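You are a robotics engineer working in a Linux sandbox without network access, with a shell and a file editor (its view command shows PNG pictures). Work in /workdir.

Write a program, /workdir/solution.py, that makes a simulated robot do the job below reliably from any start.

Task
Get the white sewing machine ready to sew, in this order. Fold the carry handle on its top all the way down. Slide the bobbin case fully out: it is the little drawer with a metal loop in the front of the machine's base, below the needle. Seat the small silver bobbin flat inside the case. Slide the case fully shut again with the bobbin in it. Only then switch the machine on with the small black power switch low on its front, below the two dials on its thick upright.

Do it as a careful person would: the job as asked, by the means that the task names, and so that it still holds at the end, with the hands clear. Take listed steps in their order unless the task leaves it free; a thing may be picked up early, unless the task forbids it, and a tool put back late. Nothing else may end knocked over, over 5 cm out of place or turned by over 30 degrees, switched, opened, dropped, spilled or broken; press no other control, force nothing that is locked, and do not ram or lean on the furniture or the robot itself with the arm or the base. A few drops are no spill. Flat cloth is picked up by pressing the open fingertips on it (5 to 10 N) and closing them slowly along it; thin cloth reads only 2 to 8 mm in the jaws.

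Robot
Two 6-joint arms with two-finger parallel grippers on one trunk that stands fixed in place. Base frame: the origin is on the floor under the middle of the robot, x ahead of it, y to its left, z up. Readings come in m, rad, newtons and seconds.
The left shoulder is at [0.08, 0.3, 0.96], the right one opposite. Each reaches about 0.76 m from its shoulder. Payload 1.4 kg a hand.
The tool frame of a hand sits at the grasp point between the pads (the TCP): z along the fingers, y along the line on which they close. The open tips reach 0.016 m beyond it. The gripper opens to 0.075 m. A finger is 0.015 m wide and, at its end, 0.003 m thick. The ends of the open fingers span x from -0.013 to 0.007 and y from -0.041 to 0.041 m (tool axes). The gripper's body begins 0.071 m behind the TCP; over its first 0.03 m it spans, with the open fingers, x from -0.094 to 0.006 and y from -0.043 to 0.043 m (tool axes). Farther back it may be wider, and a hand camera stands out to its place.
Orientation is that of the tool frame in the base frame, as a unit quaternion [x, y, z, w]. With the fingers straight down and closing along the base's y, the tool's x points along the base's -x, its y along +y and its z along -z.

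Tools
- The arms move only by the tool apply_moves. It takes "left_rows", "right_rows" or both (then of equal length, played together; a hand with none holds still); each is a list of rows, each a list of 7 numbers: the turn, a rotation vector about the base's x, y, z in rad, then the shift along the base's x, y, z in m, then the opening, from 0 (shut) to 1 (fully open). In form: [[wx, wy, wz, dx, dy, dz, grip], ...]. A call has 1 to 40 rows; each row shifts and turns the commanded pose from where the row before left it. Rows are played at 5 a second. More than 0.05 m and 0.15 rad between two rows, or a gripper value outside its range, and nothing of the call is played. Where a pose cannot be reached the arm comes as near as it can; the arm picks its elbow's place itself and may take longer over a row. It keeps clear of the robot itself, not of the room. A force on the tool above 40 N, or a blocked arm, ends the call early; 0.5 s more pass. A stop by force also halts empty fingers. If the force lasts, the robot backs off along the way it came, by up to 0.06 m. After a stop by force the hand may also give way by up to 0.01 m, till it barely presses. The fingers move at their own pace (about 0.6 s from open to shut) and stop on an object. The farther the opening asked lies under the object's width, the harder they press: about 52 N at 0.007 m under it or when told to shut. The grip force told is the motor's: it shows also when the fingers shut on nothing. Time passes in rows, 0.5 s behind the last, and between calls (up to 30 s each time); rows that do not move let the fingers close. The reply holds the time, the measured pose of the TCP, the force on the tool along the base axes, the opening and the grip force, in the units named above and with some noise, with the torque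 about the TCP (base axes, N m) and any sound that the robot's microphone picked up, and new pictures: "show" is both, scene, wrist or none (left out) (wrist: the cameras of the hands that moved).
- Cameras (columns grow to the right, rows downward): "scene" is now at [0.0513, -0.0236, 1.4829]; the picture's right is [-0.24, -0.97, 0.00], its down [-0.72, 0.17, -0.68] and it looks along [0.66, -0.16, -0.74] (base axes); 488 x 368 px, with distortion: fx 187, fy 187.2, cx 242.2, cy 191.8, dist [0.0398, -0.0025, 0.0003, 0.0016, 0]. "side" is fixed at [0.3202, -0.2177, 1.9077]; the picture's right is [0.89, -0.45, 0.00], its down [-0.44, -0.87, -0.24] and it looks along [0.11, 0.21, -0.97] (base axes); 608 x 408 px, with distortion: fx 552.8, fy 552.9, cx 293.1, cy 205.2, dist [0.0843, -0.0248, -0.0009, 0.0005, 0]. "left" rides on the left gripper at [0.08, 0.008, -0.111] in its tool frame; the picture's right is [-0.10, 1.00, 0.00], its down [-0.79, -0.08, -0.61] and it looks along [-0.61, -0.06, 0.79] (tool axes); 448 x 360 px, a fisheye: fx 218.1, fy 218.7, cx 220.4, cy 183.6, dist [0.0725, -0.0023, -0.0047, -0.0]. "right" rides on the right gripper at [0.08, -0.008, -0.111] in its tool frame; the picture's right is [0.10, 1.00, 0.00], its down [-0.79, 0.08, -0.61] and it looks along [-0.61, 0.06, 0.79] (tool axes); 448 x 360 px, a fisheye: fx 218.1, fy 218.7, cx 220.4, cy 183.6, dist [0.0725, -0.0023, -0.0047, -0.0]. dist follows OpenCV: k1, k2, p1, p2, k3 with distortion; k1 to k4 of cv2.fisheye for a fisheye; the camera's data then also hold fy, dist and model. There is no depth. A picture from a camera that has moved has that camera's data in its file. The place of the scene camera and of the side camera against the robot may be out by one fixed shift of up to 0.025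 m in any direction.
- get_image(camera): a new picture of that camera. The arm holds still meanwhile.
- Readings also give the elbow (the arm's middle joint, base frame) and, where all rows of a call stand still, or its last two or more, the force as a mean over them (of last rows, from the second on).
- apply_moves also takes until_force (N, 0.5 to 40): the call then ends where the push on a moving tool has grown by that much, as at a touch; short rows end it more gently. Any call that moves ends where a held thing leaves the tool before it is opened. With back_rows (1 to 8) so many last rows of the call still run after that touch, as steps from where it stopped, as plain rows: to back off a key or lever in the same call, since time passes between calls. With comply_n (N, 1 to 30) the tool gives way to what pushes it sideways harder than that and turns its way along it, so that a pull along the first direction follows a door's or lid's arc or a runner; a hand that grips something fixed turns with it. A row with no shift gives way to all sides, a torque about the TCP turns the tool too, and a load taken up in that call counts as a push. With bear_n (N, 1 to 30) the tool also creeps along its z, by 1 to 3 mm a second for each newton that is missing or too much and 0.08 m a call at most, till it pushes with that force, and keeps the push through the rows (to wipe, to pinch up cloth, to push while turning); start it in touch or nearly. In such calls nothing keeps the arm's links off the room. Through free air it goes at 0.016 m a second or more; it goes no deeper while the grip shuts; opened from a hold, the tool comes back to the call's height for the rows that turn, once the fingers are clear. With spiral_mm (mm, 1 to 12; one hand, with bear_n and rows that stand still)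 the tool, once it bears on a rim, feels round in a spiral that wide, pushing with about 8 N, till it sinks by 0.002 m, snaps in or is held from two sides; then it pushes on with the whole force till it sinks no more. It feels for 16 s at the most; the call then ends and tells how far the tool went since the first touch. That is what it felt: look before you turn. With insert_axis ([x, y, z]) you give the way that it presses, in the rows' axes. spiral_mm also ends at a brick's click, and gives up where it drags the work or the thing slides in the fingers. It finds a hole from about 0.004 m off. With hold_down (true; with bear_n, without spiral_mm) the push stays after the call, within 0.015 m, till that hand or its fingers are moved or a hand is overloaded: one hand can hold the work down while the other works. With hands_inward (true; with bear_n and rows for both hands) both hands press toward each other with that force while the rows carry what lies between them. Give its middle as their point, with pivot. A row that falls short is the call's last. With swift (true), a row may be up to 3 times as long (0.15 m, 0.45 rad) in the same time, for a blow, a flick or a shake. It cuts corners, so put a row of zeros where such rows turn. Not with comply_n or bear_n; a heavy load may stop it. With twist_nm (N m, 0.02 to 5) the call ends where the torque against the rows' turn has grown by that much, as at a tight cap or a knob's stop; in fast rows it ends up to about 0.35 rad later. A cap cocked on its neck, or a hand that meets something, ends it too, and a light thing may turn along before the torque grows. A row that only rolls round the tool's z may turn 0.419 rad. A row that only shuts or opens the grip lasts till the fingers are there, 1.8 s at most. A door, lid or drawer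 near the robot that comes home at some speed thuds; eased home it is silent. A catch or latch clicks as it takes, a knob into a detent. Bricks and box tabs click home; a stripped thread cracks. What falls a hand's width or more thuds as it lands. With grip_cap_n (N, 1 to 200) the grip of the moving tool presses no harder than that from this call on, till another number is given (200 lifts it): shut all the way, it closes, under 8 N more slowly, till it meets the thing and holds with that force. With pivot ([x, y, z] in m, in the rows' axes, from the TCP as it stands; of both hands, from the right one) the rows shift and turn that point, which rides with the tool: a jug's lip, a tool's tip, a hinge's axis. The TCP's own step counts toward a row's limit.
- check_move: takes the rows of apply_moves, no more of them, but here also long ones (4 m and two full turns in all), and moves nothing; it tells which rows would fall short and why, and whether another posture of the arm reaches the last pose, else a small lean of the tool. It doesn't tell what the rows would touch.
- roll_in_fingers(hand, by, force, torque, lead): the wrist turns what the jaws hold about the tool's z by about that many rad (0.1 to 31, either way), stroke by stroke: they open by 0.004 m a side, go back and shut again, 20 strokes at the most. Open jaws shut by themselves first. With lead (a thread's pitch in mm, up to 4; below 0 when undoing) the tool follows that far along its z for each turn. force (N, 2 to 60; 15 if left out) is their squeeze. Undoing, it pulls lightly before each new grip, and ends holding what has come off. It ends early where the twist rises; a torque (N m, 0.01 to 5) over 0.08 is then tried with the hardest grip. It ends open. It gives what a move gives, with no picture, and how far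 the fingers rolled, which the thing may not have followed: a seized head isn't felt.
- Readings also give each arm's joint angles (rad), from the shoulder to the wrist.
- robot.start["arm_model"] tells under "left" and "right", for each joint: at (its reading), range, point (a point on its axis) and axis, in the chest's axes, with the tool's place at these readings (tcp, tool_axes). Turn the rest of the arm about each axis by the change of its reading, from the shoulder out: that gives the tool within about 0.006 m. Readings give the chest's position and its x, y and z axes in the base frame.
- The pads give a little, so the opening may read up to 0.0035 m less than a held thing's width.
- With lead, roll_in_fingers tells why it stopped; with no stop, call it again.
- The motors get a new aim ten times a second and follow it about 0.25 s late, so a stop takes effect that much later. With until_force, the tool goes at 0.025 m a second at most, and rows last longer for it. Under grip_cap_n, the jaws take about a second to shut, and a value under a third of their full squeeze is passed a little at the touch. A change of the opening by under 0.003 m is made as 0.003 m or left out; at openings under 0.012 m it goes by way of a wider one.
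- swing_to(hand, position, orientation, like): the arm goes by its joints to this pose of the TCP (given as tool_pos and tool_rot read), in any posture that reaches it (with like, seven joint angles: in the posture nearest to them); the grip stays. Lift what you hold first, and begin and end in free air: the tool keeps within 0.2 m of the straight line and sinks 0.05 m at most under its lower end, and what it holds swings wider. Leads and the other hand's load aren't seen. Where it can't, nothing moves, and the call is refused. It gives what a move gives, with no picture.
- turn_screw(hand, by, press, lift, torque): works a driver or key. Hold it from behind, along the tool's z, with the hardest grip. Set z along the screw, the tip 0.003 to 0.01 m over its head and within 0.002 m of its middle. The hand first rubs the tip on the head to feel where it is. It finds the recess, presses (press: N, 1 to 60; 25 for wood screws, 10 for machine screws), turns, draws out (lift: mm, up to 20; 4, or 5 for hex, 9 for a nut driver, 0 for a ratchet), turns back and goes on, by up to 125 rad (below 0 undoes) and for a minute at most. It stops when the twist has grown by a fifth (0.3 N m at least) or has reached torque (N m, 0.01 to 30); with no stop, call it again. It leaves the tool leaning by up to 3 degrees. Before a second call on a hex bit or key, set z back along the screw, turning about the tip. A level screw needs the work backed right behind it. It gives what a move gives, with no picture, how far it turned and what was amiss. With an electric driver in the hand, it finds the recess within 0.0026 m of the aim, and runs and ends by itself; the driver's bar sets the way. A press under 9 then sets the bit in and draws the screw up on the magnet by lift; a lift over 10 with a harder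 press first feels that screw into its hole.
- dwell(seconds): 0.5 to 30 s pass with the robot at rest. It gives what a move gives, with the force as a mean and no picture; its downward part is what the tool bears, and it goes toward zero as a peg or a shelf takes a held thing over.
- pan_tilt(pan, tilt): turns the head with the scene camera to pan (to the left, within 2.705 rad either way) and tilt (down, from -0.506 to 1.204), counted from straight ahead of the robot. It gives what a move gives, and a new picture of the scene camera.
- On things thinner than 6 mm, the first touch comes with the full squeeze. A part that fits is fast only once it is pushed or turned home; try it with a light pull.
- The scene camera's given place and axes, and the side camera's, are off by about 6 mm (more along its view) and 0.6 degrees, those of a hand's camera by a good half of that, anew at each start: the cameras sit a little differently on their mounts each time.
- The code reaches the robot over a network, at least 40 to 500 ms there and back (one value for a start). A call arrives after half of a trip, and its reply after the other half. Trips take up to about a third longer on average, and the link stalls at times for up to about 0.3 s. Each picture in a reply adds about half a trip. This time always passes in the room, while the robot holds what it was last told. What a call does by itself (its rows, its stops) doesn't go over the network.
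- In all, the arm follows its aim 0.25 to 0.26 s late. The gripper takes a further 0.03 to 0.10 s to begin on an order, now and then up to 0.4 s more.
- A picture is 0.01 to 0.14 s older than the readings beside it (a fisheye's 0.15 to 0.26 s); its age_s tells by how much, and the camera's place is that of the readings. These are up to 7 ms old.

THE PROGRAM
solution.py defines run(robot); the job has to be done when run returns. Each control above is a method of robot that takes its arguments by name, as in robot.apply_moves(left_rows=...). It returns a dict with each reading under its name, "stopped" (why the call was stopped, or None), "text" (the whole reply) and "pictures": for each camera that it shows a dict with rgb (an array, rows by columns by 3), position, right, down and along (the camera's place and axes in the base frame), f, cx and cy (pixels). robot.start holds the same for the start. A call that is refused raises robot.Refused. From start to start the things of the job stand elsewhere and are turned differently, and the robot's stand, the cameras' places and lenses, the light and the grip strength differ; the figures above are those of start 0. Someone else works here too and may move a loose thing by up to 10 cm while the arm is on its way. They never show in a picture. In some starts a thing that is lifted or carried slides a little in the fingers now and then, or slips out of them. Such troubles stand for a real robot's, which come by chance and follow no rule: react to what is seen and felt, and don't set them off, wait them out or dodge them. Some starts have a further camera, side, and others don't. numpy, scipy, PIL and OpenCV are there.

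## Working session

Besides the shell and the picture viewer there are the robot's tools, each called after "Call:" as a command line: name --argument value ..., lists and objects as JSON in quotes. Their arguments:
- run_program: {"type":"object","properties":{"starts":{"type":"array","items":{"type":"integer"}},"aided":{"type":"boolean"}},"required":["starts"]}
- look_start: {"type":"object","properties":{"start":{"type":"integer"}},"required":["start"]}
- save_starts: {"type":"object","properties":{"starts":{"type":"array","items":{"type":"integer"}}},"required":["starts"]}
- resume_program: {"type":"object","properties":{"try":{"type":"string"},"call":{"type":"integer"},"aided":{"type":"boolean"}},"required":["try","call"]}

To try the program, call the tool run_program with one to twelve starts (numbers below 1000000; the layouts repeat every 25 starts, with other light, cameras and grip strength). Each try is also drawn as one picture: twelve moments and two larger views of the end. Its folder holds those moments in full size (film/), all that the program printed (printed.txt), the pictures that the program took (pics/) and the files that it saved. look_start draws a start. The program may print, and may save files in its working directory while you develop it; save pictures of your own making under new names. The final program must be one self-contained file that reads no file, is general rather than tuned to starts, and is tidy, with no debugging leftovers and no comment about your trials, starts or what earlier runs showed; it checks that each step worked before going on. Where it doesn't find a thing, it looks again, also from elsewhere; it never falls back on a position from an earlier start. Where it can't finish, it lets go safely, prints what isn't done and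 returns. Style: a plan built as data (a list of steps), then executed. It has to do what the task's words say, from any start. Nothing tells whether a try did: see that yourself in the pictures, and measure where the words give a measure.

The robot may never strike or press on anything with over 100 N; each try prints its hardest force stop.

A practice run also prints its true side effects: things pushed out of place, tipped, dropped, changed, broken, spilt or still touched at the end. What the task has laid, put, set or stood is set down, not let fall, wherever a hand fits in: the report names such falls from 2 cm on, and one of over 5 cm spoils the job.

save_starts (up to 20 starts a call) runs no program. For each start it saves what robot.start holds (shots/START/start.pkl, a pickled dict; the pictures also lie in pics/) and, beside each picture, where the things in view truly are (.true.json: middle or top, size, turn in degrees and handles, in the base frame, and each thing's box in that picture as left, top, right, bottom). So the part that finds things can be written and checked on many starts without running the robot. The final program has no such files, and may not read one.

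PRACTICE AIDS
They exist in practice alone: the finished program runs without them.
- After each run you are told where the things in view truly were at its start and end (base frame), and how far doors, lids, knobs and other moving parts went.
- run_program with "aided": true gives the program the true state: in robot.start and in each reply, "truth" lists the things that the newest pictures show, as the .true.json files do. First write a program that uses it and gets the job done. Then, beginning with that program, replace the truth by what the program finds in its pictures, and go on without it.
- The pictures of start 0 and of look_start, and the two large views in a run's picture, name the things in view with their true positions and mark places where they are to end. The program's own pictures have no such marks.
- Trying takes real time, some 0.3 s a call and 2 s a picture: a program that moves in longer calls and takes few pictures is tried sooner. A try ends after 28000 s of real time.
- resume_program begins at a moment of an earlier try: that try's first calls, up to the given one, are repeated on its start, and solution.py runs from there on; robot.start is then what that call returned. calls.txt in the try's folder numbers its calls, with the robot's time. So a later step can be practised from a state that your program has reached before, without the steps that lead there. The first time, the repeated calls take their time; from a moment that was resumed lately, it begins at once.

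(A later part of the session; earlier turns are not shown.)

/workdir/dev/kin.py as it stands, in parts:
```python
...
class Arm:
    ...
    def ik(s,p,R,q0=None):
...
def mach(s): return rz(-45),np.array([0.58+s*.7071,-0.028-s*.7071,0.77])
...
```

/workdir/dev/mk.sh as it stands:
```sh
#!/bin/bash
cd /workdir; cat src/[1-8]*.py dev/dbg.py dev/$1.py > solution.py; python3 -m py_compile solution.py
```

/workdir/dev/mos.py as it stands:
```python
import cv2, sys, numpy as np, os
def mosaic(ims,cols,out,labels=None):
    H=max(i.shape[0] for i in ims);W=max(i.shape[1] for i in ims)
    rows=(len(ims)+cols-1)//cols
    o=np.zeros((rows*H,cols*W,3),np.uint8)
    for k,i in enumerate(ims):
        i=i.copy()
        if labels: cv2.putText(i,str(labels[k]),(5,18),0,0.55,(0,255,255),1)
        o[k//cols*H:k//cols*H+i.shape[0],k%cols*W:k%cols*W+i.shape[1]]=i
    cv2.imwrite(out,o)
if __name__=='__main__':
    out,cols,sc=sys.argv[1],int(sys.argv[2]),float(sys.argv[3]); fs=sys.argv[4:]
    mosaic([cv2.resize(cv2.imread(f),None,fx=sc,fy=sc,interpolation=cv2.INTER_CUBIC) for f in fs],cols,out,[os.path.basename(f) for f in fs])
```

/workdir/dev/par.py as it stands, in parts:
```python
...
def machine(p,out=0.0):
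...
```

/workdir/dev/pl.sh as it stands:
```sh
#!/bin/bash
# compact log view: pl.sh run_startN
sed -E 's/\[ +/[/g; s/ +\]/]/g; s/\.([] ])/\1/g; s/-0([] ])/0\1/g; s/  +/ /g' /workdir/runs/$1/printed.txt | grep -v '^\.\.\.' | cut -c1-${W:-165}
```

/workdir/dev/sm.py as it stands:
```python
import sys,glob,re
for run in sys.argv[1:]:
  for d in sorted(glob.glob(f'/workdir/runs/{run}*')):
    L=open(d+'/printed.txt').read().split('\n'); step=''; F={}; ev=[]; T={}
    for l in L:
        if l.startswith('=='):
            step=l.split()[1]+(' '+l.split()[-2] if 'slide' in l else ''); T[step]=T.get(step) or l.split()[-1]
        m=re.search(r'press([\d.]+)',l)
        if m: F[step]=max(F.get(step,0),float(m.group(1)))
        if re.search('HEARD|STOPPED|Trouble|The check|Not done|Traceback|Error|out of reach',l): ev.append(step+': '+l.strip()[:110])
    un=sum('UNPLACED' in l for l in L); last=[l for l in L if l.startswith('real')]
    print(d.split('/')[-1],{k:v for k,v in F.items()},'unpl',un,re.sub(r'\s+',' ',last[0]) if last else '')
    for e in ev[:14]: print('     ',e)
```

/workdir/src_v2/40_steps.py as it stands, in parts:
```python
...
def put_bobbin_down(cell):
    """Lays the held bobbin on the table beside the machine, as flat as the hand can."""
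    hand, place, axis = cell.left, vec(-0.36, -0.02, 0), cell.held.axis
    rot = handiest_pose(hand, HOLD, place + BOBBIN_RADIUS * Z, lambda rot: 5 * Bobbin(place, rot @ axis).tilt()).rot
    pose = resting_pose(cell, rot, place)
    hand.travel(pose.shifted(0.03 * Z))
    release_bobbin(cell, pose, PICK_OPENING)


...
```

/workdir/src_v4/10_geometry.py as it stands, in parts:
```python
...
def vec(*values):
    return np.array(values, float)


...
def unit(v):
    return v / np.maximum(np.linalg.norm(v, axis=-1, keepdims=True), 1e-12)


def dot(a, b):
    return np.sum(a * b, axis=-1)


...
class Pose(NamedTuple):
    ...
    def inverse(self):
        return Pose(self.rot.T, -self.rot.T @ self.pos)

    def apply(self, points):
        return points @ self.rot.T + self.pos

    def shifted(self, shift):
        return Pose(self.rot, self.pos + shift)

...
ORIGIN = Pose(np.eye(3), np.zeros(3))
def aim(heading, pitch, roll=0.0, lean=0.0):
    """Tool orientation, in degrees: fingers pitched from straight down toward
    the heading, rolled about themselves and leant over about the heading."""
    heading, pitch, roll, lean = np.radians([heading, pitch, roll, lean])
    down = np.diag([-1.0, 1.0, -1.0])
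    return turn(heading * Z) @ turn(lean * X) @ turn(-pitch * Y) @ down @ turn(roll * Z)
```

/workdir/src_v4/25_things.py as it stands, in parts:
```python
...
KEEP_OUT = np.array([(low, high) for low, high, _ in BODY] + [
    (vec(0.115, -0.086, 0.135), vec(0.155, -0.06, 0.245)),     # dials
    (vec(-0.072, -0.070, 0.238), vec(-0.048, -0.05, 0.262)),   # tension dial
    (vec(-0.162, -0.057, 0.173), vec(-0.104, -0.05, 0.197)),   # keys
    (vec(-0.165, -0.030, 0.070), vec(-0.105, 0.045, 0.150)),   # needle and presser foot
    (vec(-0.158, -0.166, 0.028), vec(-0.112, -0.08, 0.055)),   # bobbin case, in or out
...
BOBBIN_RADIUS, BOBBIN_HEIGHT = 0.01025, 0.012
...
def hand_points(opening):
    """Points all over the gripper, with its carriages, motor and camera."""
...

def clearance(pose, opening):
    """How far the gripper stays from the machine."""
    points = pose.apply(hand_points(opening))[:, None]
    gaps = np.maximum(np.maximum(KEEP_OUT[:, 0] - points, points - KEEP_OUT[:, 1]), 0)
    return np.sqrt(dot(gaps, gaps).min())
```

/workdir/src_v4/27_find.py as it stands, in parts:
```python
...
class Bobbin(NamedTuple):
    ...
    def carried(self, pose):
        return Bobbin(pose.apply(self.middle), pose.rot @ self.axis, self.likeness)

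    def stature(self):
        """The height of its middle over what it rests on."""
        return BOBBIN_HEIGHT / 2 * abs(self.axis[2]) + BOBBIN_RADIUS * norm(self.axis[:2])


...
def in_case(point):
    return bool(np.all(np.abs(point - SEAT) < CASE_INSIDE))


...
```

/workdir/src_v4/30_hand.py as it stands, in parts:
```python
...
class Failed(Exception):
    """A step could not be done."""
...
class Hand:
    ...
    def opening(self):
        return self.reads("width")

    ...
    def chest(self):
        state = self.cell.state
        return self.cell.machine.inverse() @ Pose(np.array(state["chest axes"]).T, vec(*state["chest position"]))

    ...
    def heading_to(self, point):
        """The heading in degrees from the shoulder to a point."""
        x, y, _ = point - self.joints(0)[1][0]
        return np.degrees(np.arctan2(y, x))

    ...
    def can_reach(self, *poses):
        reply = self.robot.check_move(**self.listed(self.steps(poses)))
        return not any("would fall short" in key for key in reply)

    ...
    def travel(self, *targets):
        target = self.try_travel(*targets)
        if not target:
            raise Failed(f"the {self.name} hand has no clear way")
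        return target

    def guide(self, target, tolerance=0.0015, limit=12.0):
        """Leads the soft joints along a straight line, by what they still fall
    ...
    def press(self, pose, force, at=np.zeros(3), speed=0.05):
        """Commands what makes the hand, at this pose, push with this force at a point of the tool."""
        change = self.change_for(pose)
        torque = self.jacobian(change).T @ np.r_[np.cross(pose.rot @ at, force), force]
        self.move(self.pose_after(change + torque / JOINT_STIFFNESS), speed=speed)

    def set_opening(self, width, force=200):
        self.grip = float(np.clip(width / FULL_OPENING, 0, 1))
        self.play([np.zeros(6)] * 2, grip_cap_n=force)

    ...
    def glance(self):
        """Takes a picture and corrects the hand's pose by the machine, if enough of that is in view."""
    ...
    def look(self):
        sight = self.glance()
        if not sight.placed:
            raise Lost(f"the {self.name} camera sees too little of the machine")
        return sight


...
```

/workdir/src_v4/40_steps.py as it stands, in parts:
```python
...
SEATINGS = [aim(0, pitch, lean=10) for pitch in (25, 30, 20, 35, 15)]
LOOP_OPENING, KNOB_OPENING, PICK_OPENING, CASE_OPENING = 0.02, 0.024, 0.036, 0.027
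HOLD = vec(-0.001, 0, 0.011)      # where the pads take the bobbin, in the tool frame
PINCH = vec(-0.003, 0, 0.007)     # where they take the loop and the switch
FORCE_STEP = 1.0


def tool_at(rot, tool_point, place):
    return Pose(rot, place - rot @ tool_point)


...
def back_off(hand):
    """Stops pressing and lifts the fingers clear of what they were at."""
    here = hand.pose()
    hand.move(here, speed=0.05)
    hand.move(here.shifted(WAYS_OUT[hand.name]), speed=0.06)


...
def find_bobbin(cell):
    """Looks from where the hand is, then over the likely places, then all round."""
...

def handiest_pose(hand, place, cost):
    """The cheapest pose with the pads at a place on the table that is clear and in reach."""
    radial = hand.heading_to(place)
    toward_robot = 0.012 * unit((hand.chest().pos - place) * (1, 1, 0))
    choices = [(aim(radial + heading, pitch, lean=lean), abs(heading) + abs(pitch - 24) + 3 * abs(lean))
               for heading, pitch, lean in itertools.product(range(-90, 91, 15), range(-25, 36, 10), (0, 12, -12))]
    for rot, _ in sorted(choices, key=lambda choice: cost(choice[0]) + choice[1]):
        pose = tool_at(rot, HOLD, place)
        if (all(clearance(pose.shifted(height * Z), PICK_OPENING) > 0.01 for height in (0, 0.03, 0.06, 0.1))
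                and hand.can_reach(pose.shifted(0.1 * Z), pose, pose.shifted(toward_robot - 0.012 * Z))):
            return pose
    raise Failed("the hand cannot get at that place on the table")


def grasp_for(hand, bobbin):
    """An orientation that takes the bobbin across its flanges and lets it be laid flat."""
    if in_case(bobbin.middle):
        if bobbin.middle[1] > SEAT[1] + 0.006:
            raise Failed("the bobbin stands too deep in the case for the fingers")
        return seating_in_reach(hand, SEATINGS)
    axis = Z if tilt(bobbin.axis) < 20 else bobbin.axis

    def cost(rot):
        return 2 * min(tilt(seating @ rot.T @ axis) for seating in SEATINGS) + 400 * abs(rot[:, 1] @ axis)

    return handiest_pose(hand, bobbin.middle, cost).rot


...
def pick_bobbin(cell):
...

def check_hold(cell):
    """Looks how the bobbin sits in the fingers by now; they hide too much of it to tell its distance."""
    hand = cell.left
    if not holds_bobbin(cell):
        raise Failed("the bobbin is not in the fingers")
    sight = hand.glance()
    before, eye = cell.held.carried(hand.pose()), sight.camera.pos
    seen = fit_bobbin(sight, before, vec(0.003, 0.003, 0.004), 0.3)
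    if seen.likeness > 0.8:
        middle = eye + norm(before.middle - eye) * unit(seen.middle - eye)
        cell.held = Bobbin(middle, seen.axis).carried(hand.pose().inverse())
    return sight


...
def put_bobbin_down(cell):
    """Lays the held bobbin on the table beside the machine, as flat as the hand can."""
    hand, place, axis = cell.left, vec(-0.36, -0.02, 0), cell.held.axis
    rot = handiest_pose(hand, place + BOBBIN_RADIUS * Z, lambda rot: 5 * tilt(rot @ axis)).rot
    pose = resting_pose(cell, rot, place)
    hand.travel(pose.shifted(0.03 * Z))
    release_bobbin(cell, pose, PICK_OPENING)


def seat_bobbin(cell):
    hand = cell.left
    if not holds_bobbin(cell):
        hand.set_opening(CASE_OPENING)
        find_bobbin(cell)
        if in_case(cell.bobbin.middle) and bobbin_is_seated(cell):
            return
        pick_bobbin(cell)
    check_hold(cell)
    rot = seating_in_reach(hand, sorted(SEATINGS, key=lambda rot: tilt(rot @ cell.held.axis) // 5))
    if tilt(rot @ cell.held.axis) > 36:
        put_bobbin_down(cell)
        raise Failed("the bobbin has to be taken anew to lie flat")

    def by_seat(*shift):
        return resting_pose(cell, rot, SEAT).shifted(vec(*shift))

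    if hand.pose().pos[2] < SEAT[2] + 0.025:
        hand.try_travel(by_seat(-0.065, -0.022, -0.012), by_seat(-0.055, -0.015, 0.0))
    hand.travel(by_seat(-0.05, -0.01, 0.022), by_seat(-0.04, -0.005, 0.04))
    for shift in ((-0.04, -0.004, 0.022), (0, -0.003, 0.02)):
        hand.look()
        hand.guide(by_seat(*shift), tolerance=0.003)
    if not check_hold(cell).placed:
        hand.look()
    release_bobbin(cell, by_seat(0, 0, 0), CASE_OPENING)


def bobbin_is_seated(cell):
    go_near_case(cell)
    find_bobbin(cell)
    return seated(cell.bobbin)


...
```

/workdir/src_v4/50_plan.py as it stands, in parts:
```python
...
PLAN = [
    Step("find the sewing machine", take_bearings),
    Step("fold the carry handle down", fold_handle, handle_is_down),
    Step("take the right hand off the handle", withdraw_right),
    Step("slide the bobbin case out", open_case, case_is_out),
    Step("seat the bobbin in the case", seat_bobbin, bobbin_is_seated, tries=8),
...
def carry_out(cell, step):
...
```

```bash
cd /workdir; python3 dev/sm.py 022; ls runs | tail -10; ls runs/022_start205
```

```text
022_start205 {'fold': 4.0, 'slide out': 5.0, 'slide shut': 5.0, 'switch': 19.9} unpl 3 real 430 sim 209.6 
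022_start311 {'fold': 4.0, 'slide out': 5.0, 'slide shut': 5.0, 'switch': 16.6} unpl 0 real 452 sim 225.1 
022_start418 {'fold': 4.0, 'slide out': 6.0, 'slide shut': 6.0, 'switch': 18.8} unpl 5 real 472 sim 216.9 
      seat: Trouble with 'seat the bobbin in the case': the bobbin is no longer where it was.
022_start533 {'fold': 4.0, 'slide out': 6.0, 'slide shut': 7.0, 'switch': 15.5} unpl 0 real 398 sim 191.2 
022_start645 {'fold': 4.0, 'slide out': 6.5, 'slide shut': 6.0, 'switch': 17.7} unpl 3 real 449 sim 210.6 
022_start759 {'fold': 4.0, 'slide out': 4.0, 'slide shut': 4.0, 'switch': 13.3} unpl 1 real 489 sim 246.1 
022_start872 {'fold': 4.0, 'slide out': 6.0, 'slide shut': 6.0, 'switch': 14.4} unpl 3 real 464 sim 222.7 
022_start990 {'fold': 4.0, 'slide out': 7.0, 'slide shut': 6.0, 'switch': 19.9} unpl 1 real 563 sim 286.4 
021_start107
021_start121
022_start205
022_start311
022_start418
022_start533
022_start645
022_start759
022_start872
022_start990
calls.txt
film
film.png
log.pkl
pics
printed.txt
sights.pkl
solution.py
```

View /workdir/runs/022_start990/film.png

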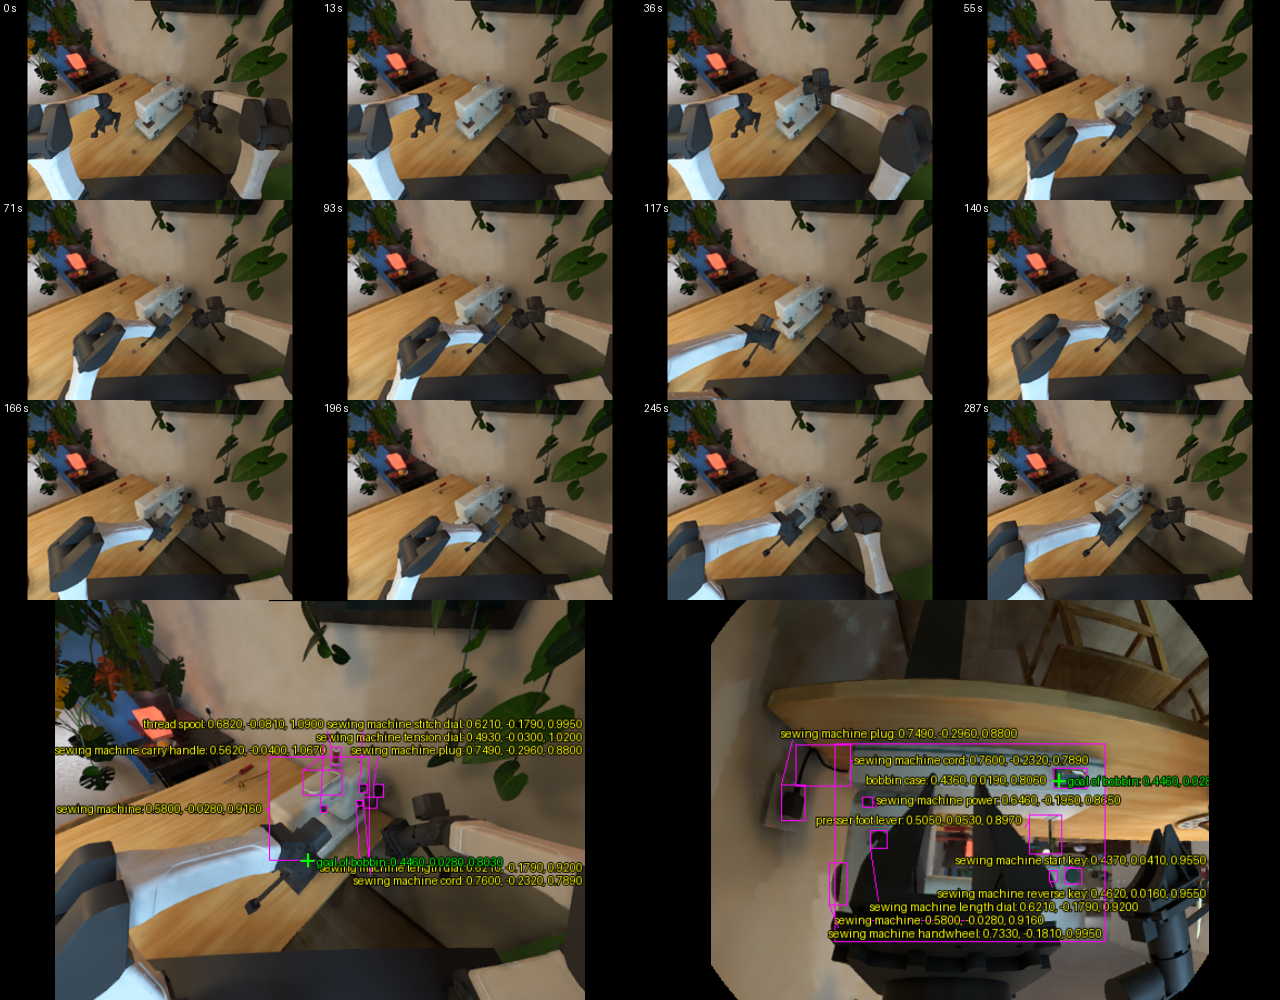

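```bash
cd /workdir; cat > dev/t39.py <<'E'
import glob,re
for d in sorted(glob.glob('/workdir/runs/0[12]*')):
    try: L=open(d+'/printed.txt').read().split('\n')
    except: continue
    prev=None; first=None
    for l in L:
        m=re.search(r'B\[\s*(-?\d+)\.\s+(-?\d+)\.\s+(-?\d+)\.\]',l)
        if not m: continue
        p=tuple(map(int,m.groups()))
        if prev and p[2]<=7 and prev[2]<=7 and abs(p[0]-prev[0])+abs(p[1]-prev[1])>8: print(d[-18:],prev,'->',p,l[:70])
        prev=p
E
python3 dev/t39.py; W=150 dev/pl.sh 022_start418 | sed -n '/== seat/,/== slide the bobbin case shut/p'; cat dev/col.py | head -40
```

```text
r/runs/014_start45 (-385, -55, 6) -> (-354, -59, 6)    fit [-388.4  -53.2    4. ] tilt 0 like 0.96 from [-390.   -53.     
r/runs/014_start45 (-354, -59, 6) -> (-294, -68, 6) 99 guide l at[-394.5 -53.2 39.7] miss[-2.4 0.5 1.3][ 0.3 -0.1 0.2] F[ 
r/runs/014_start58 (-276, -71, 6) -> (-248, 8, 6) 93 guide l at[-282. -72.8 64.5] miss[-0.4 -0.1 -0.6][-0. -0.1 -0.1] F[
r/runs/014_start67 (-388, -80, 6) -> (-398, -138, 6) 94 guide l at[-395.5 -79.1 65.8] miss[-0.1 0.1 -0.5][-0.1 0. -0. ] F[ 
r/runs/015_start48 (-445, -82, 6) -> (-425, -152, 6) 92 guide l at[-449.7 -79.5 61.4] miss[-0.7 0.3 -2.3][-0.1 0.5 0.1] F[ 
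r/runs/015_start52 (-441, -71, 6) -> (-385, -33, 6) 125 guide l at[-444.4 -81. 72.5] miss[-0.1 0.4 -0.1][ 0.2 -0. -0.1] F[
r/runs/015_start62 (-433, -43, 6) -> (-439, -36, 6) 126 open l at[-442.8 -33.3 9.5] F[ 2.2 -1.6 -15.6] w0.0192 | H85.0 C0.
/runs/017_start114 (-373, -81, 6) -> (-323, -71, 6) 95 guide l at[-377.8 -83.4 67.7] miss[ 1.1 -0.1 2.4][-0.3 -0.6 -0.1] F
/runs/017_start114 (-323, -71, 6) -> (-306, -69, 6)    fit [-370.7  -91.9    6.3] tilt 9 like 0.00 from [-373.5  -82.3    
runs/017_start2012 (-433, -43, 6) -> (-438, -37, 6) 130 open l at[-441.3 -30.7 8.7] F[ 2. -1.5 -15.2] w0.0192 | H85.0 C0.0
/runs/020_start104 (-373, -43, 6) -> (-359, -101, 6) 131 guide l at[-377.4 -44.1 42.1] miss[0.6 1.2 1.8][ 0.3 -0.3 0. ] F[ 
/runs/020_start104 (-358, -103, 6) -> (-351, -131, 6)    spot [-357.6 -131.6    8.7] tilt 0 like 0.97 | H85.0 C0.052 P0.0 B[
== seat the bobbin in the case 74.7
83 open l at[-153.3 -161.1 80.9] F[-1.5 -0.7 3] w0.0268
84 look 0.75 252 d[-0.1 0 -0.1][0.1 0.1 0] now[-153.4 -161.1 80.8]
 spot None 
86 travel l at[-366.6 -41.6 109.5] miss[3.4 2.4 -0.5][0.3 -0.3 0.1] F[-0.7 -0.5 0.6] w0.0268
87 look 0.91 55 d[0.3 -9.1 7.3][-2.1 -1.6 -0.2] now[-366.4 -50.7 116.8]
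 spot [-372.3 -41 5.9] tilt 2 like 0.97 
88 open l at[-366.7 -50.8 116.6] F[-0.6 -0.5 0.6] w0.0358
 short the arm would meet the robot's body; sh
 short the arm would meet the robot's body; sh
 short the arm would meet the robot's body; sh
 short the arm would meet the robot's body; sh
 short the arm would meet the robot's body; sh
 short the arm would meet the robot's body; sh
97 travel l at[-376.6 -41.3 104.4] miss[-0.5 0.3 -1.9][0.2 -0.2 0.1] F[-0.8 -0.4 3.3] w0.0358
98 look 0.96 35 d[0.9 -0.3 1.4][-0.2 -0.3 0] now[-375.7 -41.6 105.8]
 fit [-371.6 -41.1 5.6] tilt 2 like 0.97 from [-372.3 -41 5.9] 
99 guide l at[-374.2 -40.1 68.1] miss[1.2 1.6 2.1][0 -0.5 0.3] F[0.3 0 -1.8] w0.0358
100 look 0.95 26 d[0 0 0][0 0 0] now[-374.2 -40.1 68.1] UNPLACED
 fit [-371.1 -41.4 4.5] tilt 2 like 0.97 from [-371.6 -41.1 5.6] 
101 guide l at[-373.5 -40.4 39.9] miss[1.4 1.6 1][0 -0.5 0.3] F[-0.1 -0.2 -0.4] w0.0358
102 look 0.87 23 d[0 0 0][0 0 0] now[-373.5 -40.4 39.9] UNPLACED
 fit [-371.9 -56.8 4.4] tilt 3 like 0.00 from [-371.1 -41.4 4.5] 
Trouble with 'seat the bobbin in the case': the bobbin is no longer where it was.
107 open l at[-386.3 -41.5 77.1] F[-0.6 -0.2 3.6] w0.0268
108 look 0.96 18 d[0 0 0][0 0 0] now[-386.3 -41.5 77.1] UNPLACED
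 spot [-321.4 -71.6 6.3] tilt 5 like 0.98 
109 open l at[-386.2 -41.3 77] F[-0.6 -0.3 3.7] w0.0358
 short the arm would meet the robot's body; sh
113 travel l at[-327.6 -73.1 106.5] miss[-2.5 -0.6 -0.2][-0.4 0 -0.2] F[-0.1 0 1.4] w0.0358
114 look 0.95 54 d[-1.6 0 2.2][0.8 1 0.7] now[-329.2 -73.1 108.7]
 fit [-322.9 -74.3 9.4] tilt 3 like 0.97 from [-321.4 -71.6 6.3] 
116 guide l at[-327.6 -75.3 69.1] miss[-0.9 -0.1 -0.7][0 -0.2 0.3] F[0.7 0 -2.5] w0.0358
117 look 0.90 33 d[-1.3 0.4 0.8][-0.2 0.2 0.2] now[-328.8 -74.9 69.9]
 fit [-323.7 -74.5 8.8] tilt 1 like 0.96 from [-322.9 -74.3 9.4] 
119 guide l at[-327.3 -75.7 42.9] miss[0.1 -0.3 -0.2][-0.1 0 0.2] F[0.6 0.2 -2.5] w0.0358
120 look 0.91 27 d[0 0 0][0 0 0] now[-327.3 -75.7 42.9] UNPLACED
 fit [-321.5 -75.2 7.9] tilt 1 like 0.98 from [-323.7 -74.5 8.8] 
126 touch l at[-325.2 -76.2 19.6] miss[-0.1 -0.1 0.4][0 0 -0.1] F[4.2 0.9 -14.9] w0.0358
127 open l at[-325.1 -74.5 19.5] F[4 0.5 -14.2] w0.0194
129 look 0.83 22 d[0 0 0][0 0 0] now[-328.6 -74.4 35.9] UNPLACED
 fit [-321 -72.8 19.8] tilt 3 like 0.96 from [-325.1 -73.4 25.5] 
132 travel l at[-204.5 -134.1 41.4] miss[-0.6 -1.2 1.3][-0.6 -0.3 0] F[-0.3 0.2 0.9] w0.0193
134 travel l at[-193.7 -121 65.4] miss[-4.8 0 -8.7][0 0.9 0.2] F[-1.3 -0.5 4.3] w0.0193
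135 look 0.81 186 d[0.8 4.8 -7.6][1 0.7 -0.5] now[-192.9 -116.2 57.8]
138 guide l at[-178.1 -115.5 76.8] miss[0.8 -0.5 2.7][-0.1 -0.7 -0.1] F[-0.7 -0.1 1.9] w0.0193
139 look 0.76 201 d[0.9 0.5 -1.3][0 -0.3 0.1] now[-177.2 -115 75.6]
143 guide l at[-139 -114.3 72.2] miss[-0.1 -0.4 0][0.1 -0.1 0.1] F[0.1 0.4 -0.2] w0.0193
144 look 0.72 250 d[-0.7 -0.5 0.7][-0.1 0 -0.3] now[-139.6 -114.8 72.9]
 fit [-134 -112.4 60.4] tilt 14 like 0.95 from [-135.7 -112.9 62] 
150 touch l at[-138.3 -110.9 51.8] miss[0.4 0.4 -0.6][-0.1 -0.1 0.1] F[2 1 -4.7] w0.0193
151 open l at[-138.1 -108.4 52.5] F[1.9 0.4 -5.1] w0.0272
155 guide l at[-138.5 -117.1 84.6] miss[0.2 -1.8 0.2][-0.2 -0.2 -0.1] F[-1.1 -0.6 3.4] w0.0274
157 travel l at[-172.1 -139.4 98.2] miss[-1 1.4 -4.2][0.2 0.9 -0.2] F[-0.2 -0.4 0.9] w0.0274
158 look 0.73 233 d[1.2 3 -2.4][0.5 0.3 0.3] now[-170.9 -136.4 95.8]
 spot [-131.5 -105.9 37.2] tilt 3 like 0.97 
== slide the bobbin case shut 131.3
from mdl import *
import kin
def grid(lo,hi,n=5): return np.array(list(itertools.product(*[np.linspace(a,b,n) for a,b in zip(lo,hi)])))
def cyl(a,b,r,n=5):
    a,b=np.array(a,float),np.array(b,float); s=spokes(unit(b-a),12)*r
    return np.concatenate([a+(b-a)*t+s for t in np.linspace(0,1,n)])
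def hand_pts(w,side):
    P={}
    f=[]
    for z in np.linspace(0.0155,-0.05,28):
        x0=np.interp(-z,[-0.0155,-0.0088,-0.0006,0.0112,0.05],[-0.005,-0.011,-0.0182,-0.0256,-0.06]); t=np.interp(-z,[-0.012,0.009,0.027,0.05],[0.003,0.0065,0.0135,0.024])
        f+=[(x,s*(w/2+y),z) for x in np.linspace(x0,0.006,6) for y in(0,t) for s in(-1,1)]
    f=np.array(f); P['tip']=f[f[:,2]>0.003]; P['finger']=f[f[:,2]<=0.003]
    P['carriage']=grid((-0.094,-0.043-w/2,-0.075),(0.006,0.043+w/2,-0.05),7); P['plate']=np.r_[grid((-0.094,-0.043,-0.09),(0.006,0.043,-0.07)),grid((-0.1,-.015,-.115),(-.07,.015,-.085),3)]
    P['motor']=cyl((-0.044,0,-0.09),(-0.044,0,-0.2),0.031)
    c=vec(0.08,0.008*side,-0.111); al=vec(-.61,-.06*side,.79)
    P['camera']=np.r_[cyl(c,c-0.028*al,0.02,2),cyl(c-0.015*al,(-0.02,0,-0.13),0.006)]
    return P
OBS={'base':((-.2,-.085,0),(.2,.085,.07)),'upright':((.07,-.064,.066),(.2,.064,.28)),'arm':((-.185,-.05,.194),(.09,.05,.292)),'head':((-.185,-.05,.15),(-.09,.05,.215)),
 'keys':((-.162,-.056,.173),(-.104,-.05,.197)),'ldial':((.122,-.086,.137),(.148,-.06,.163)),'sdial':((.117,-.086,.207),(.153,-.06,.243)),'tdial':((-.072,-.07,.238),(-.048,-.05,.262)),
 'needle':((-.16,-.025,.07),(-.11,.025,.15)),'spool':((.095,.02,.29),(.125,.05,.35)),'table':((-2,-.2,-.03),(.32,.6,0)),'wall':((.32,-2,-1),(.4,2,2)),'plug':((.27,-.1,.08),(.32,-.04,.14))}
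def case_obs(o): return {'cplate':((-.158,-.0894-o,.03),(-.112,-.0864-o,.054)),'cwall1':((-.156,-.086-o,.03),(-.153,-.08,.04)),'cwall2':((-.117,-.086-o,.03),(-.114,-.08,.04))}
def bdist(P,b):
    d=np.maximum(np.array(b[0])-P,P-np.array(b[1])); return (np.linalg.norm(np.maximum(d,0),axis=1)+np.minimum(d.max(1),0)).min()
ARMS={h:kin.Arm(h) for h in('left','right')}
def check(hand,T,w,s,extra={},skip=(),q0=None):
    a=ARMS[hand]; R,t=kin.mach(s); M=Pose(R,t); B=M@T
    q,e,m=a.ik(B.pos,B.rot,q0)
    P={k:T.apply(v) for k,v in hand_pts(w,1 if hand=='left' else -1).items()}
    _,_,J,A,Ts=a.fk(q,True); J=M.inverse().apply(J); A=A@R
    c=J[4]-A[4]*dot(A[4],J[4]-J[5]); c=c+ (J[3]-J[4]-A[4]*dot(A[4],J[3]-J[4]))*0.25
    P['wrist']=np.r_[cyl(c+0.03*A[4],c+0.1*A[4],0.038),cyl(J[3]-.04*A[3],J[3]+.04*A[3],.035)]; P['forearm']=cyl(J[2],J[3],0.04,8)
    D=sorted((bdist(p,b),k,o) for k,p in P.items() for o,b in {**OBS,**extra}.items() if (k,o) not in skip)
    reach=np.linalg.norm(J[3]-J[1])
    return q,e,m,D,reach
def report(name,hand,T,w,ss=(-.1,0,.1),n=4,**k):
    for s in ss:
        q,e,m,D,reach=check(hand,T,w,s,**k)
        print(f'{name:14s} s{s:5.2f} q',q.round(2),f'err {e*1000:.0f} marg {m:.2f} reach {reach:.3f} ',' '.join(f'{k}/{o}:{d*1000:.0f}' for d,k,o in D[:n]))
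def radial(hand,p,s): 
```

```bash
cd /workdir; cat dev/mdl.py | head -20; cat dev/kin.py | head -50; cat > dev/t40.py <<'E'
from mdl import *
import kin
from multiprocessing import Pool
R,t=kin.mach(0); M=Pose(R,t); sh=M.inverse().apply(vec(0.08,0.3,0.96))
def best(p):
    p=vec(*p,0.006); d=p-sh; radial=np.degrees(np.arctan2(d[1],d[0]))
    ch=sorted([(abs(h)+abs(pi-24)+3*abs(l),h,pi,l) for h,pi,l in itertools.product(range(-90,91,15),range(-25,36,10),(0,12,-12))])
    for c,h,pi,l in ch:
        pose=tool_at(aim(radial+h,pi,lean=l),HOLD,p)
        if all(clearance(pose.shifted(z*Z),PICK_OPENING)>0.01 for z in (0,.03,.06,.1)): return f'{c:3d}'
    return '  -'
xs=np.arange(-0.30,-0.05,0.015); ys=np.arange(0.06,-0.2,-0.015)
with Pool(8) as P: r=P.map(best,[(x,y) for y in ys for x in xs])
print('     ',' '.join(f'{x*1000:4.0f}' for x in xs))
for i,y in enumerate(ys): print(f'{y*1000:5.0f} ','  '.join(r[i*len(xs):(i+1)*len(xs)]))
E
cd dev; time python3 t40.py
```

```text
import sys,glob,json,pickle
for f in sorted(glob.glob('/workdir/src/[12]*.py')): exec(compile(open(f).read(),f,'exec'))
sys.path.insert(0,'/workdir/dev')
from mos import mosaic
np.set_printoptions(precision=4,suppress=True,linewidth=170)
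def load(f):
    p=json.load(open(f.replace('.png','.json'))); p['rgb']=cv2.imread(f)[:,:,::-1].copy(); return p
def true_machine(start):
    s={14:.1,16:-.1,17:.05,19:.05,21:.1,23:.1,24:.1}.get(start%25,0)
    return Pose(turn(-np.pi/4*Z),vec(0.58+s*.70711,-0.028-s*.70711,0.77))
def overlay(view,model,camera,sc=2,crop=None,raw=None):
    im=(255*(np.clip(view.rgb if raw is None else raw,0,255)[:,:,::-1]/255.)**0.75).astype(np.uint8)
    im[view.free==0]=(im[view.free==0]*0.6+np.array([60,0,0])).astype(np.uint8)
    im=cv2.resize(im,None,fx=sc,fy=sc,interpolation=cv2.INTER_CUBIC)
    e,P,px,n=visible_edges(view,model,camera)
    if len(e):
        off,cl=match_edges(view,e,px,n,2.5)
        for p,o,c in zip(px,off,cl):
            cv2.circle(im,tuple(np.rint(((p+.5)*sc-.5)*8).astype(int)),10,(0,255,0) if c>0.3 and abs(o)<1 else (0,255,255) if c>0.3 else (0,0,255),-1,cv2.LINE_AA,3)
    if crop is not None: im=im[int(crop[1]*sc):int(crop[3]*sc),int(crop[0]*sc):int(crop[2]*sc)]
import numpy as np, pickle
from scipy.spatial.transform import Rotation as Rot
from scipy.optimize import least_squares
ST=pickle.load(open('/workdir/shots/0/start.pkl','rb'))
class Arm:
    def __init__(s,hand,start=ST):
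        m=start['arm_model'][hand]; s.idx=[0,1,3,4,5,6]
        s.at=np.array(m['at'])[s.idx]; s.rng=np.array(m['range'])[s.idx]
        s.pt=np.array(m['point'])[s.idx]+[0,0,0.96]; ax=np.array(m['axis'])[s.idx]; s.ax=ax/np.linalg.norm(ax,axis=1)[:,None]
        s.tcp=np.array(m['tcp'])+[0,0,0.96]; s.R=Rot.from_matrix(np.array(m['tool_axes']).T).as_matrix()
    def fk(s,q,all=False):
        R=np.eye(3);t=np.zeros(3);P=[];A=[];Ts=[]
        for i in range(6):
            P.append(R@s.pt[i]+t);A.append(R@s.ax[i])
            Ri=Rot.from_rotvec(s.ax[i]*(q[i]-s.at[i])).as_matrix()
            t=t+R@(s.pt[i]-Ri@s.pt[i]);R=R@Ri;Ts.append((R,t))
        if all: return R@s.tcp+t,R@s.R,np.array(P),np.array(A),Ts
        return R@s.tcp+t,R@s.R
    def ik(s,p,R,q0=None):
        q=(s.at if q0 is None else q0).copy()
        for it in range(80):
            pp,RR,P,A,_=s.fk(q,True)
            e=np.r_[p-pp,0.3*Rot.from_matrix(R@RR.T).as_rotvec()]
            if np.linalg.norm(e)<1e-5: break
            J=np.r_[np.cross(A,pp-P).T,0.3*A.T]
            d=J.T@np.linalg.solve(J@J.T+1e-4*np.eye(6),e)
            d*=min(1,0.4/np.abs(d).max())
            q=np.clip(q+d,s.rng[:,0],s.rng[:,1])
        return q,np.linalg.norm(e),np.minimum(q-s.rng[:,0],s.rng[:,1]-q).min()
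def rz(a): return Rot.from_euler('z',a,degrees=True).as_matrix()
def tool(head,pitch,roll=0):
    "heading (deg from +x), pitch from straight down toward heading, roll about tool z"
    return rz(head)@Rot.from_euler('y',-pitch,degrees=True).as_matrix()@np.diag([-1.,1,-1])@rz(roll)
def mach(s): return rz(-45),np.array([0.58+s*.7071,-0.028-s*.7071,0.77])
if __name__=='__main__':
    np.set_printoptions(precision=2,suppress=True)
    for name,hand,p,o in [('look','right',[-0.05,-0.25,0.2],(90,45)),('look','right',[-0.135,-0.2,0.12],(90,30)),('loop','right',[-0.135,-0.1,0.045],(90,40)),('loop out','right',[-0.135,-0.16,0.045],(90,40)),
        ('place','left',[-0.135,-0.11,0.05],(0,30)),('place','left',[-0.135,-0.11,0.05],(20,30)),('pick','left',[-0.445,-0.06,0.015],(0,30)),('pick','left',[-0.345,-0.06,0.015],(0,30)),('pick','right',[-0.445,-0.06,0.015],(90,30)),
        ('handle','right',[0,0.03,0.335],(80,55)),('handle','right',[0,0.03,0.335],(80,40)),('handle','left',[0,0.03,0.335],(10,55)),('handle','left',[0,-0.03,0.31],(10,55)),('sw','right',[0.155,-0.08,0.095],(60,75)),('sw','right',[0.155,-0.08,0.095],(60,75,90)),('sw','right',[0.155,-0.08,0.095],(60,75,-90))]:
        a=Arm(hand);print(name,hand,p,o)
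        for s in (-.1,0,.1):
            R,t=mach(s);q,e,m=a.ik(R@np.array(p)+t,R@tool(*o));print('    ',s,q,'err %.3f margin %.2f'%(e,m))multiprocessing.pool.RemoteTraceback: 
"""
Traceback (most recent call last):
  File "/workdir/dev/t40.py", line 9, in best
    pose=tool_at(aim(radial+h,pi,lean=l),HOLD,p)
         ^^^^^^^
NameError: name 'tool_at' is not defined
"""

The above exception was the direct cause of the following exception:

Traceback (most recent call last):
  File "/workdir/dev/t40.py", line 13, in <module>
    with Pool(8) as P: r=P.map(best,[(x,y) for y in ys for x in xs])
                         ~~~~~^^^^^^^^^^^^^^^^^^^^^^^^^^^^^^^^^^^^^^
NameError: name 'tool_at' is not defined

real	0m0.365s
user	0m0.455s
sys	0m0.046s
```

```bash
cd /workdir/dev; sed -i "2i for f in sorted(glob.glob('/workdir/src/[345]*.py')): exec(compile(open(f).read(),f,'exec'))" t40.py; nproc; time python3 t40.py
```

```text
2
      -300 -285 -270 -255 -240 -225 -210 -195 -180 -165 -150 -135 -120 -105  -90  -75  -60
   60    1    1   11   26   41    -    -    -    -    -    -    -    -    -    -    -    -
   45    1    1   11   26   41    -    -    -    -    -    -    -    -    -    -    -    -
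   30    1    1   11   26   41    -    -    -    -    -    -    -    -    -    -    -    -
   15    1    1   11   26    -    -    -    -    -    -    -    -    -    -    -    -    -
    0    1    1   11   11   26    -    -    -    -    -    -    -    -    -    -    -    -
  -15    1    1    1   11   26    -    -    -    -    -    -    -    -    -    -    -    -
  -30    1    1    1   11   26    -    -    -    -    -    -    -    -    -    -    -    -
  -45    1    1    1   11   11    -    -    -    -    -    -    -    -    -    -    -    -
  -60    1    1    1    1   11    -    -    -    -    -    -    -    -    -    -    -    -
  -75    1    1    1    1   11    -    -    -    -    -    -    -    -    -    -    -    -
  -90    1    1    1    1   11   26    -    -    -    -    -    -    -    -    -    -    -
 -105    1    1    1    1   11   26   56    -    -    -    -    -    -    -    -    -    -
 -120    1    1    1    1   11   26   37   47    -    -    -    -    -    -    -  130  130
 -135    1    1    1    1    1    1   11   26    -    -    -    -    -    -    -   90   52
 -150    1    1    1    1    1    1   11   26   47    -    -    -    -    -   55   45   37
 -165    1    1    1    1    1    1    1    1   11    -    -    -    -    -   19    9    1
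 -180    1    1    1    1    1    1    1    1   11    -    -    -    -    -   19    9    1
 -195    1    1    1    1    1    1    1    1   11   46   76   84   74   44   19    9    1
real	0m11.956s
user	0m23.348s
sys	0m0.072s
```

```bash
cd /workdir/dev; cat > t41.py <<'E'
from mdl import *
for f in sorted(glob.glob('/workdir/src/[345]*.py')): exec(compile(open(f).read(),f,'exec'))
import kin
from multiprocessing import Pool
R,t=kin.mach(0); M=Pose(R,t); sh=M.inverse().apply(vec(0.08,0.3,0.96))
TIP=vec(0,0,0.016); A=kin.Arm('left')
def best(p):
    p=vec(*p,0.012); d=p-sh; radial=np.degrees(np.arctan2(d[1],d[0]))
    ch=sorted([(abs(h)+abs(pi-24)+3*abs(l),h,pi,l) for h,pi,l in itertools.product(range(-90,91,15),range(-25,36,10),(0,12,-12,24,-24))])
    for c,h,pi,l in ch:
        pose=tool_at(aim(radial+h,pi,lean=l),TIP,p)
        if all(clearance(pose.shifted(s),0)>0.004 for s in (0,0.008*Z,0.01*Z-0.03*X)):
            B=M@pose
            if A.ik(B.pos,B.rot)[1]<1e-3: return f'{h:3d},{pi:3d},{l:3d}'
    return '     -     '
xs=np.arange(-0.23,-0.14,0.01); ys=[0.05,0,-0.05,-0.08,-0.096,-0.105,-0.115,-0.125,-0.14,-0.155,-0.17]
with Pool(2) as P: r=P.map(best,[(x,y) for y in ys for x in xs])
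print('     ',' '.join(f'{x*1000:12.0f}' for x in xs))
for i,y in enumerate(ys): print(f'{y*1000:5.0f} ','  '.join(r[i*len(xs):(i+1)*len(xs)]))
E
time python3 t41.py
```

```text
              -230         -220         -210         -200         -190         -180         -170         -160         -150
   50    0, 35,  0  -30, 35,  0   30, 35,-12       -            -            -            -            -            -     
    0    0, 35,  0  -15, 35,  0    0, 35,-24       -            -            -            -            -            -     
  -50    0, 35,  0    0, 35,  0  -15, 35, 24       -            -            -            -            -            -     
  -80    0, 35,  0    0, 35,  0    0, 35,-12       -            -            -            -            -            -     
  -96    0, 35,  0    0, 35,  0  -15, 35,  0    0, 25, 12    0, 25, 12    0, 25, 12    0, 35, 12       -            -     
 -105    0, 25,  0    0, 25,  0    0, 25,  0    0, 35,  0    0, 35,  0    0, 35,  0   15, 35,  0       -            -     
 -115    0, 25,  0    0, 25,  0    0, 25,  0    0, 25,  0    0, 25,  0    0, 25,  0   15, 35,  0   75, 35,-24       -     
 -125    0, 25,  0    0, 25,  0    0, 25,  0    0, 25,  0    0, 25,  0    0, 25,  0   15, 35,  0   75, 35,-24       -     
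 -140    0, 25,  0    0, 25,  0    0, 25,  0    0, 25,  0    0, 25,  0    0, 25,  0    0, 35,  0   75, 35,-24       -     
 -155    0, 25,  0    0, 25,  0    0, 25,  0    0, 25,  0    0, 25,  0    0, 25,  0    0, 35,  0  -60, 35, 24       -     
 -170    0, 25,  0    0, 25,  0    0, 25,  0    0, 25,  0    0, 25,  0    0, 25,  0    0, 35,  0    0, 35, 12    0, 25, 24
real	0m4.275s
user	0m7.666s
sys	0m0.049s
```

```bash
cd /workdir; python3 - <<'E'
import re
p='src/25_things.py'; s=open(p).read()
old=s[s.index('def clearance(pose, opening):'):]
new='''def gap(points):
    """How far the nearest of these points is from the machine."""
    gaps = np.maximum(np.maximum(KEEP_OUT[:, 0] - points[..., None, :], points[..., None, :] - KEEP_OUT[:, 1]), 0)
    return np.sqrt(dot(gaps, gaps).min())


def clearance(pose, opening):
    return gap(pose.apply(hand_points(opening)))
'''
s=s.replace(old,new); open(p,'w').write(s)
p='src/40_steps.py'; s=open(p).read()
s=s.replace('''PINCH = vec(-0.003, 0, 0.007)     # where they take the loop and the switch
''','''PINCH = vec(-0.003, 0, 0.007)     # where they take the loop and the switch
TIP = vec(0.003, 0, 0.016)        # where the shut fingers touch what lies under them
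''')
old=s[s.index('def handiest_pose('):s.index('def grasp_for(')]
new='''def handiest_pose(hand, point, place, cost=lambda rot: 0, way_out=0.1 * Z, margin=0.01):
    """The cheapest pose with a point of the tool at a place on the table that is clear and in reach."""
    radial = hand.heading_to(place)
    toward_robot = 0.012 * unit((hand.chest().pos - place) * (1, 1, 0))
    choices = [(aim(radial + heading, pitch, lean=lean), abs(heading) + abs(pitch - 24) + lean ** 2 / 4)
               for heading, pitch, lean in itertools.product(range(-90, 91, 15), range(-25, 36, 10), LEANS)]
    for rot, _ in sorted(choices, key=lambda choice: cost(choice[0]) + choice[1]):
        pose = tool_at(rot, point, place)
        if (all(clearance(pose.shifted(share * way_out), hand.opening()) > margin for share in (0, 0.3, 0.6, 1))
                and hand.can_reach(pose.shifted(way_out), pose, pose.shifted(toward_robot - 0.012 * Z))):
            return pose
    raise Failed("the hand cannot get at that place on the table")


def draw_bobbin_clear(cell):
    """Lays the shut fingers on a bobbin that is too near the machine to be taken, and draws it away."""
    hand, way_out, shift = cell.left, vec(-0.04, 0, 0.03), -0.06 * X
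    hand.set_opening(0)
    pose = handiest_pose(hand, TIP, cell.bobbin.middle + cell.bobbin.stature() * Z, way_out=way_out, margin=0.002)
    hand.travel(pose.shifted(way_out))
    hand.glance()
    hand.guide(pose.shifted(0.008 * Z))
    for place in (pose, pose.shifted(shift)):
        hand.press(place, -4 * Z, TIP, speed=0.04)
    cell.bobbin = cell.bobbin.carried(ORIGIN.shifted(shift))
    back_off(hand)
    hand.set_opening(PICK_OPENING)


'''
s=s.replace(old,new)
s=s.replace("handiest_pose(hand, bobbin.middle, cost)","handiest_pose(hand, HOLD, bobbin.middle, cost)")
s=s.replace("handiest_pose(hand, place + BOBBIN_RADIUS * Z,","handiest_pose(hand, HOLD, place + BOBBIN_RADIUS * Z,")
s=s.replace("LOOP_OPENING, KNOB_OPENING, PICK","LEANS = (0, 12, -12, 24, -24)\nLOOP_OPENING, KNOB_OPENING, PICK")
old=s[s.index("        if in_case(cell.bobbin.middle) and bobbin_is_seated(cell):"):s.index("    check_hold(cell)\n    rot = seating")]
new='''        if in_case(cell.bobbin.middle):
            if bobbin_is_seated(cell):
                return
        elif gap(cell.bobbin.middle + 0.025 * Z) < 0.04:
            draw_bobbin_clear(cell)
            find_bobbin(cell)
        pick_bobbin(cell)
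'''
s=s.replace(old,new)
open(p,'w').write(s)
E
cat dev/mkres.py dev/e2.py; sed -n 155,165p runs/021_start103/calls.txt | cut -c1-120; W=120 dev/pl.sh 021_start121 | grep -A6 'INJECT drop'
```

```text
# usage: mkres.py run  -> prints a helper that rebuilds the cell on a resumed try
import pickle,sys,numpy as np
run=sys.argv[1]
L=pickle.load(open(f'/workdir/runs/{run}/log.pkl','rb')); S=pickle.load(open(f'/workdir/runs/{run}/sights.pkl','rb'))
st=L[0][1]
m={h:[x.tolist() for x in [s for s in S if s['hand']==h][-1]['mount']] for h in('left','right')}
print('ARM=',repr(st['arm_model'])); print('MOUNT=',repr(m))
print('''
def resumed(robot):
    s=dict(robot.start); s['arm_model']=ARM
    a=robot.get_image(camera='scene'); s['pictures']={h:robot.get_image(camera=h)['pictures'][h] for h in('left','right')}
    d=robot.dwell(seconds=0.5); s.update({k:v for k,v in d.items() if k!='pictures'}); robot.start=s
    c=Cell(robot); c.machine=true_frame()
    for h in(c.left,c.right):
        h.mount=Pose(*map(np.array,MOUNT[h.name])); h.anchor()
    return c
def run(robot):
    t=time.time()
    try: main(resumed(Rec(robot)))
    except Exception: traceback.print_exc(file=__import__('sys').stdout)
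    finally:
        pickle.dump(LOG,open('log.pkl','wb')); pickle.dump(SIGHTS,open('sights.pkl','wb')); print('real',round(time.time()-t),'sim',LOG[-1][1].get('time_s'),facts()); print('\\n'*3+'.'*2600)
''')
def main(cell):
    hand=cell.right; cell.case_out=0.0
    global slide_to_stop
    old=slide_to_stop
    def slide_to_stop(hand,way,measure,most_force,slant):
        e0=hand.shift_error
        old(hand,way,measure,most_force,slant); start=hand.pose(); print('DONE')
        for f in (8,14,16,18,20,22,24,26):
            hand.press(start,f*(way+slant),PINCH,speed=0.04); hand.look()
            print('     f',f,'lead',mm(norm(hand.command.pos-hand.reading().pos)),hand.reads('contact_force'),'drift',mm(hand.shift_error-e0),truth('sewing machine length dial')['centre'])
        hand.move(hand.pose(),speed=0.05)
    switch_on(cell); print(switch_is_on(cell))
155 177.1 s swing_to
156 178.1 s swing_to
157 179.2 s apply_moves
158 180.8 s apply_moves
159 181.8 s swing_to
160 183.3 s apply_moves
161 183.7 s get_image
162 185.6 s apply_moves
163 186.9 s swing_to
164 187.9 s apply_moves
165 189.5 s apply_moves
INJECT drop 0
157 open l at[-180.1 -115.7 73.9] F[0.1 0.2 -0.5] w0.0347 | H85.0 C0.052 P0.0 B[-174 -105 6]0 M[0.651, -0.099]-45.0
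158 open l at[-180 -115.7 74] F[0.1 0.2 -0.6] w0.0 | H85.0 C0.052 P0.0 B[-174 -105 6]0 M[0.651, -0.099]-45.0
Trouble with 'seat the bobbin in the case': left the tool.
162 open l at[-180 -116.2 74] F[0.3 0.1 -0.4] w0.0269 | H85.0 C0.052 P0.0 B[-174 -105 6]0 M[0.651, -0.099]-45.0
163 look 0.79 196 d[-0.6 1.4 -0.7][0 0.2 0.2] now[-180.6 -114.8 73.4]
 spot [-169.9 -103.9 1.9] tilt 3 like 0.96 | H85.0 C0.052 P0.0 B[-174 -105 6]0 M[0.651, -0.099]-45.0
```

```bash
cd /workdir; cat > dev/e3.py <<'E'
def main(cell):
    cell.case_out=0.052
    cell.left.look()
    print(carry_out(cell,PLAN[4]))
E
(python3 dev/mkres.py 021_start103; cat dev/e3.py) > dev/x9.py; dev/mk.sh x9
```

```text
(no output)
```

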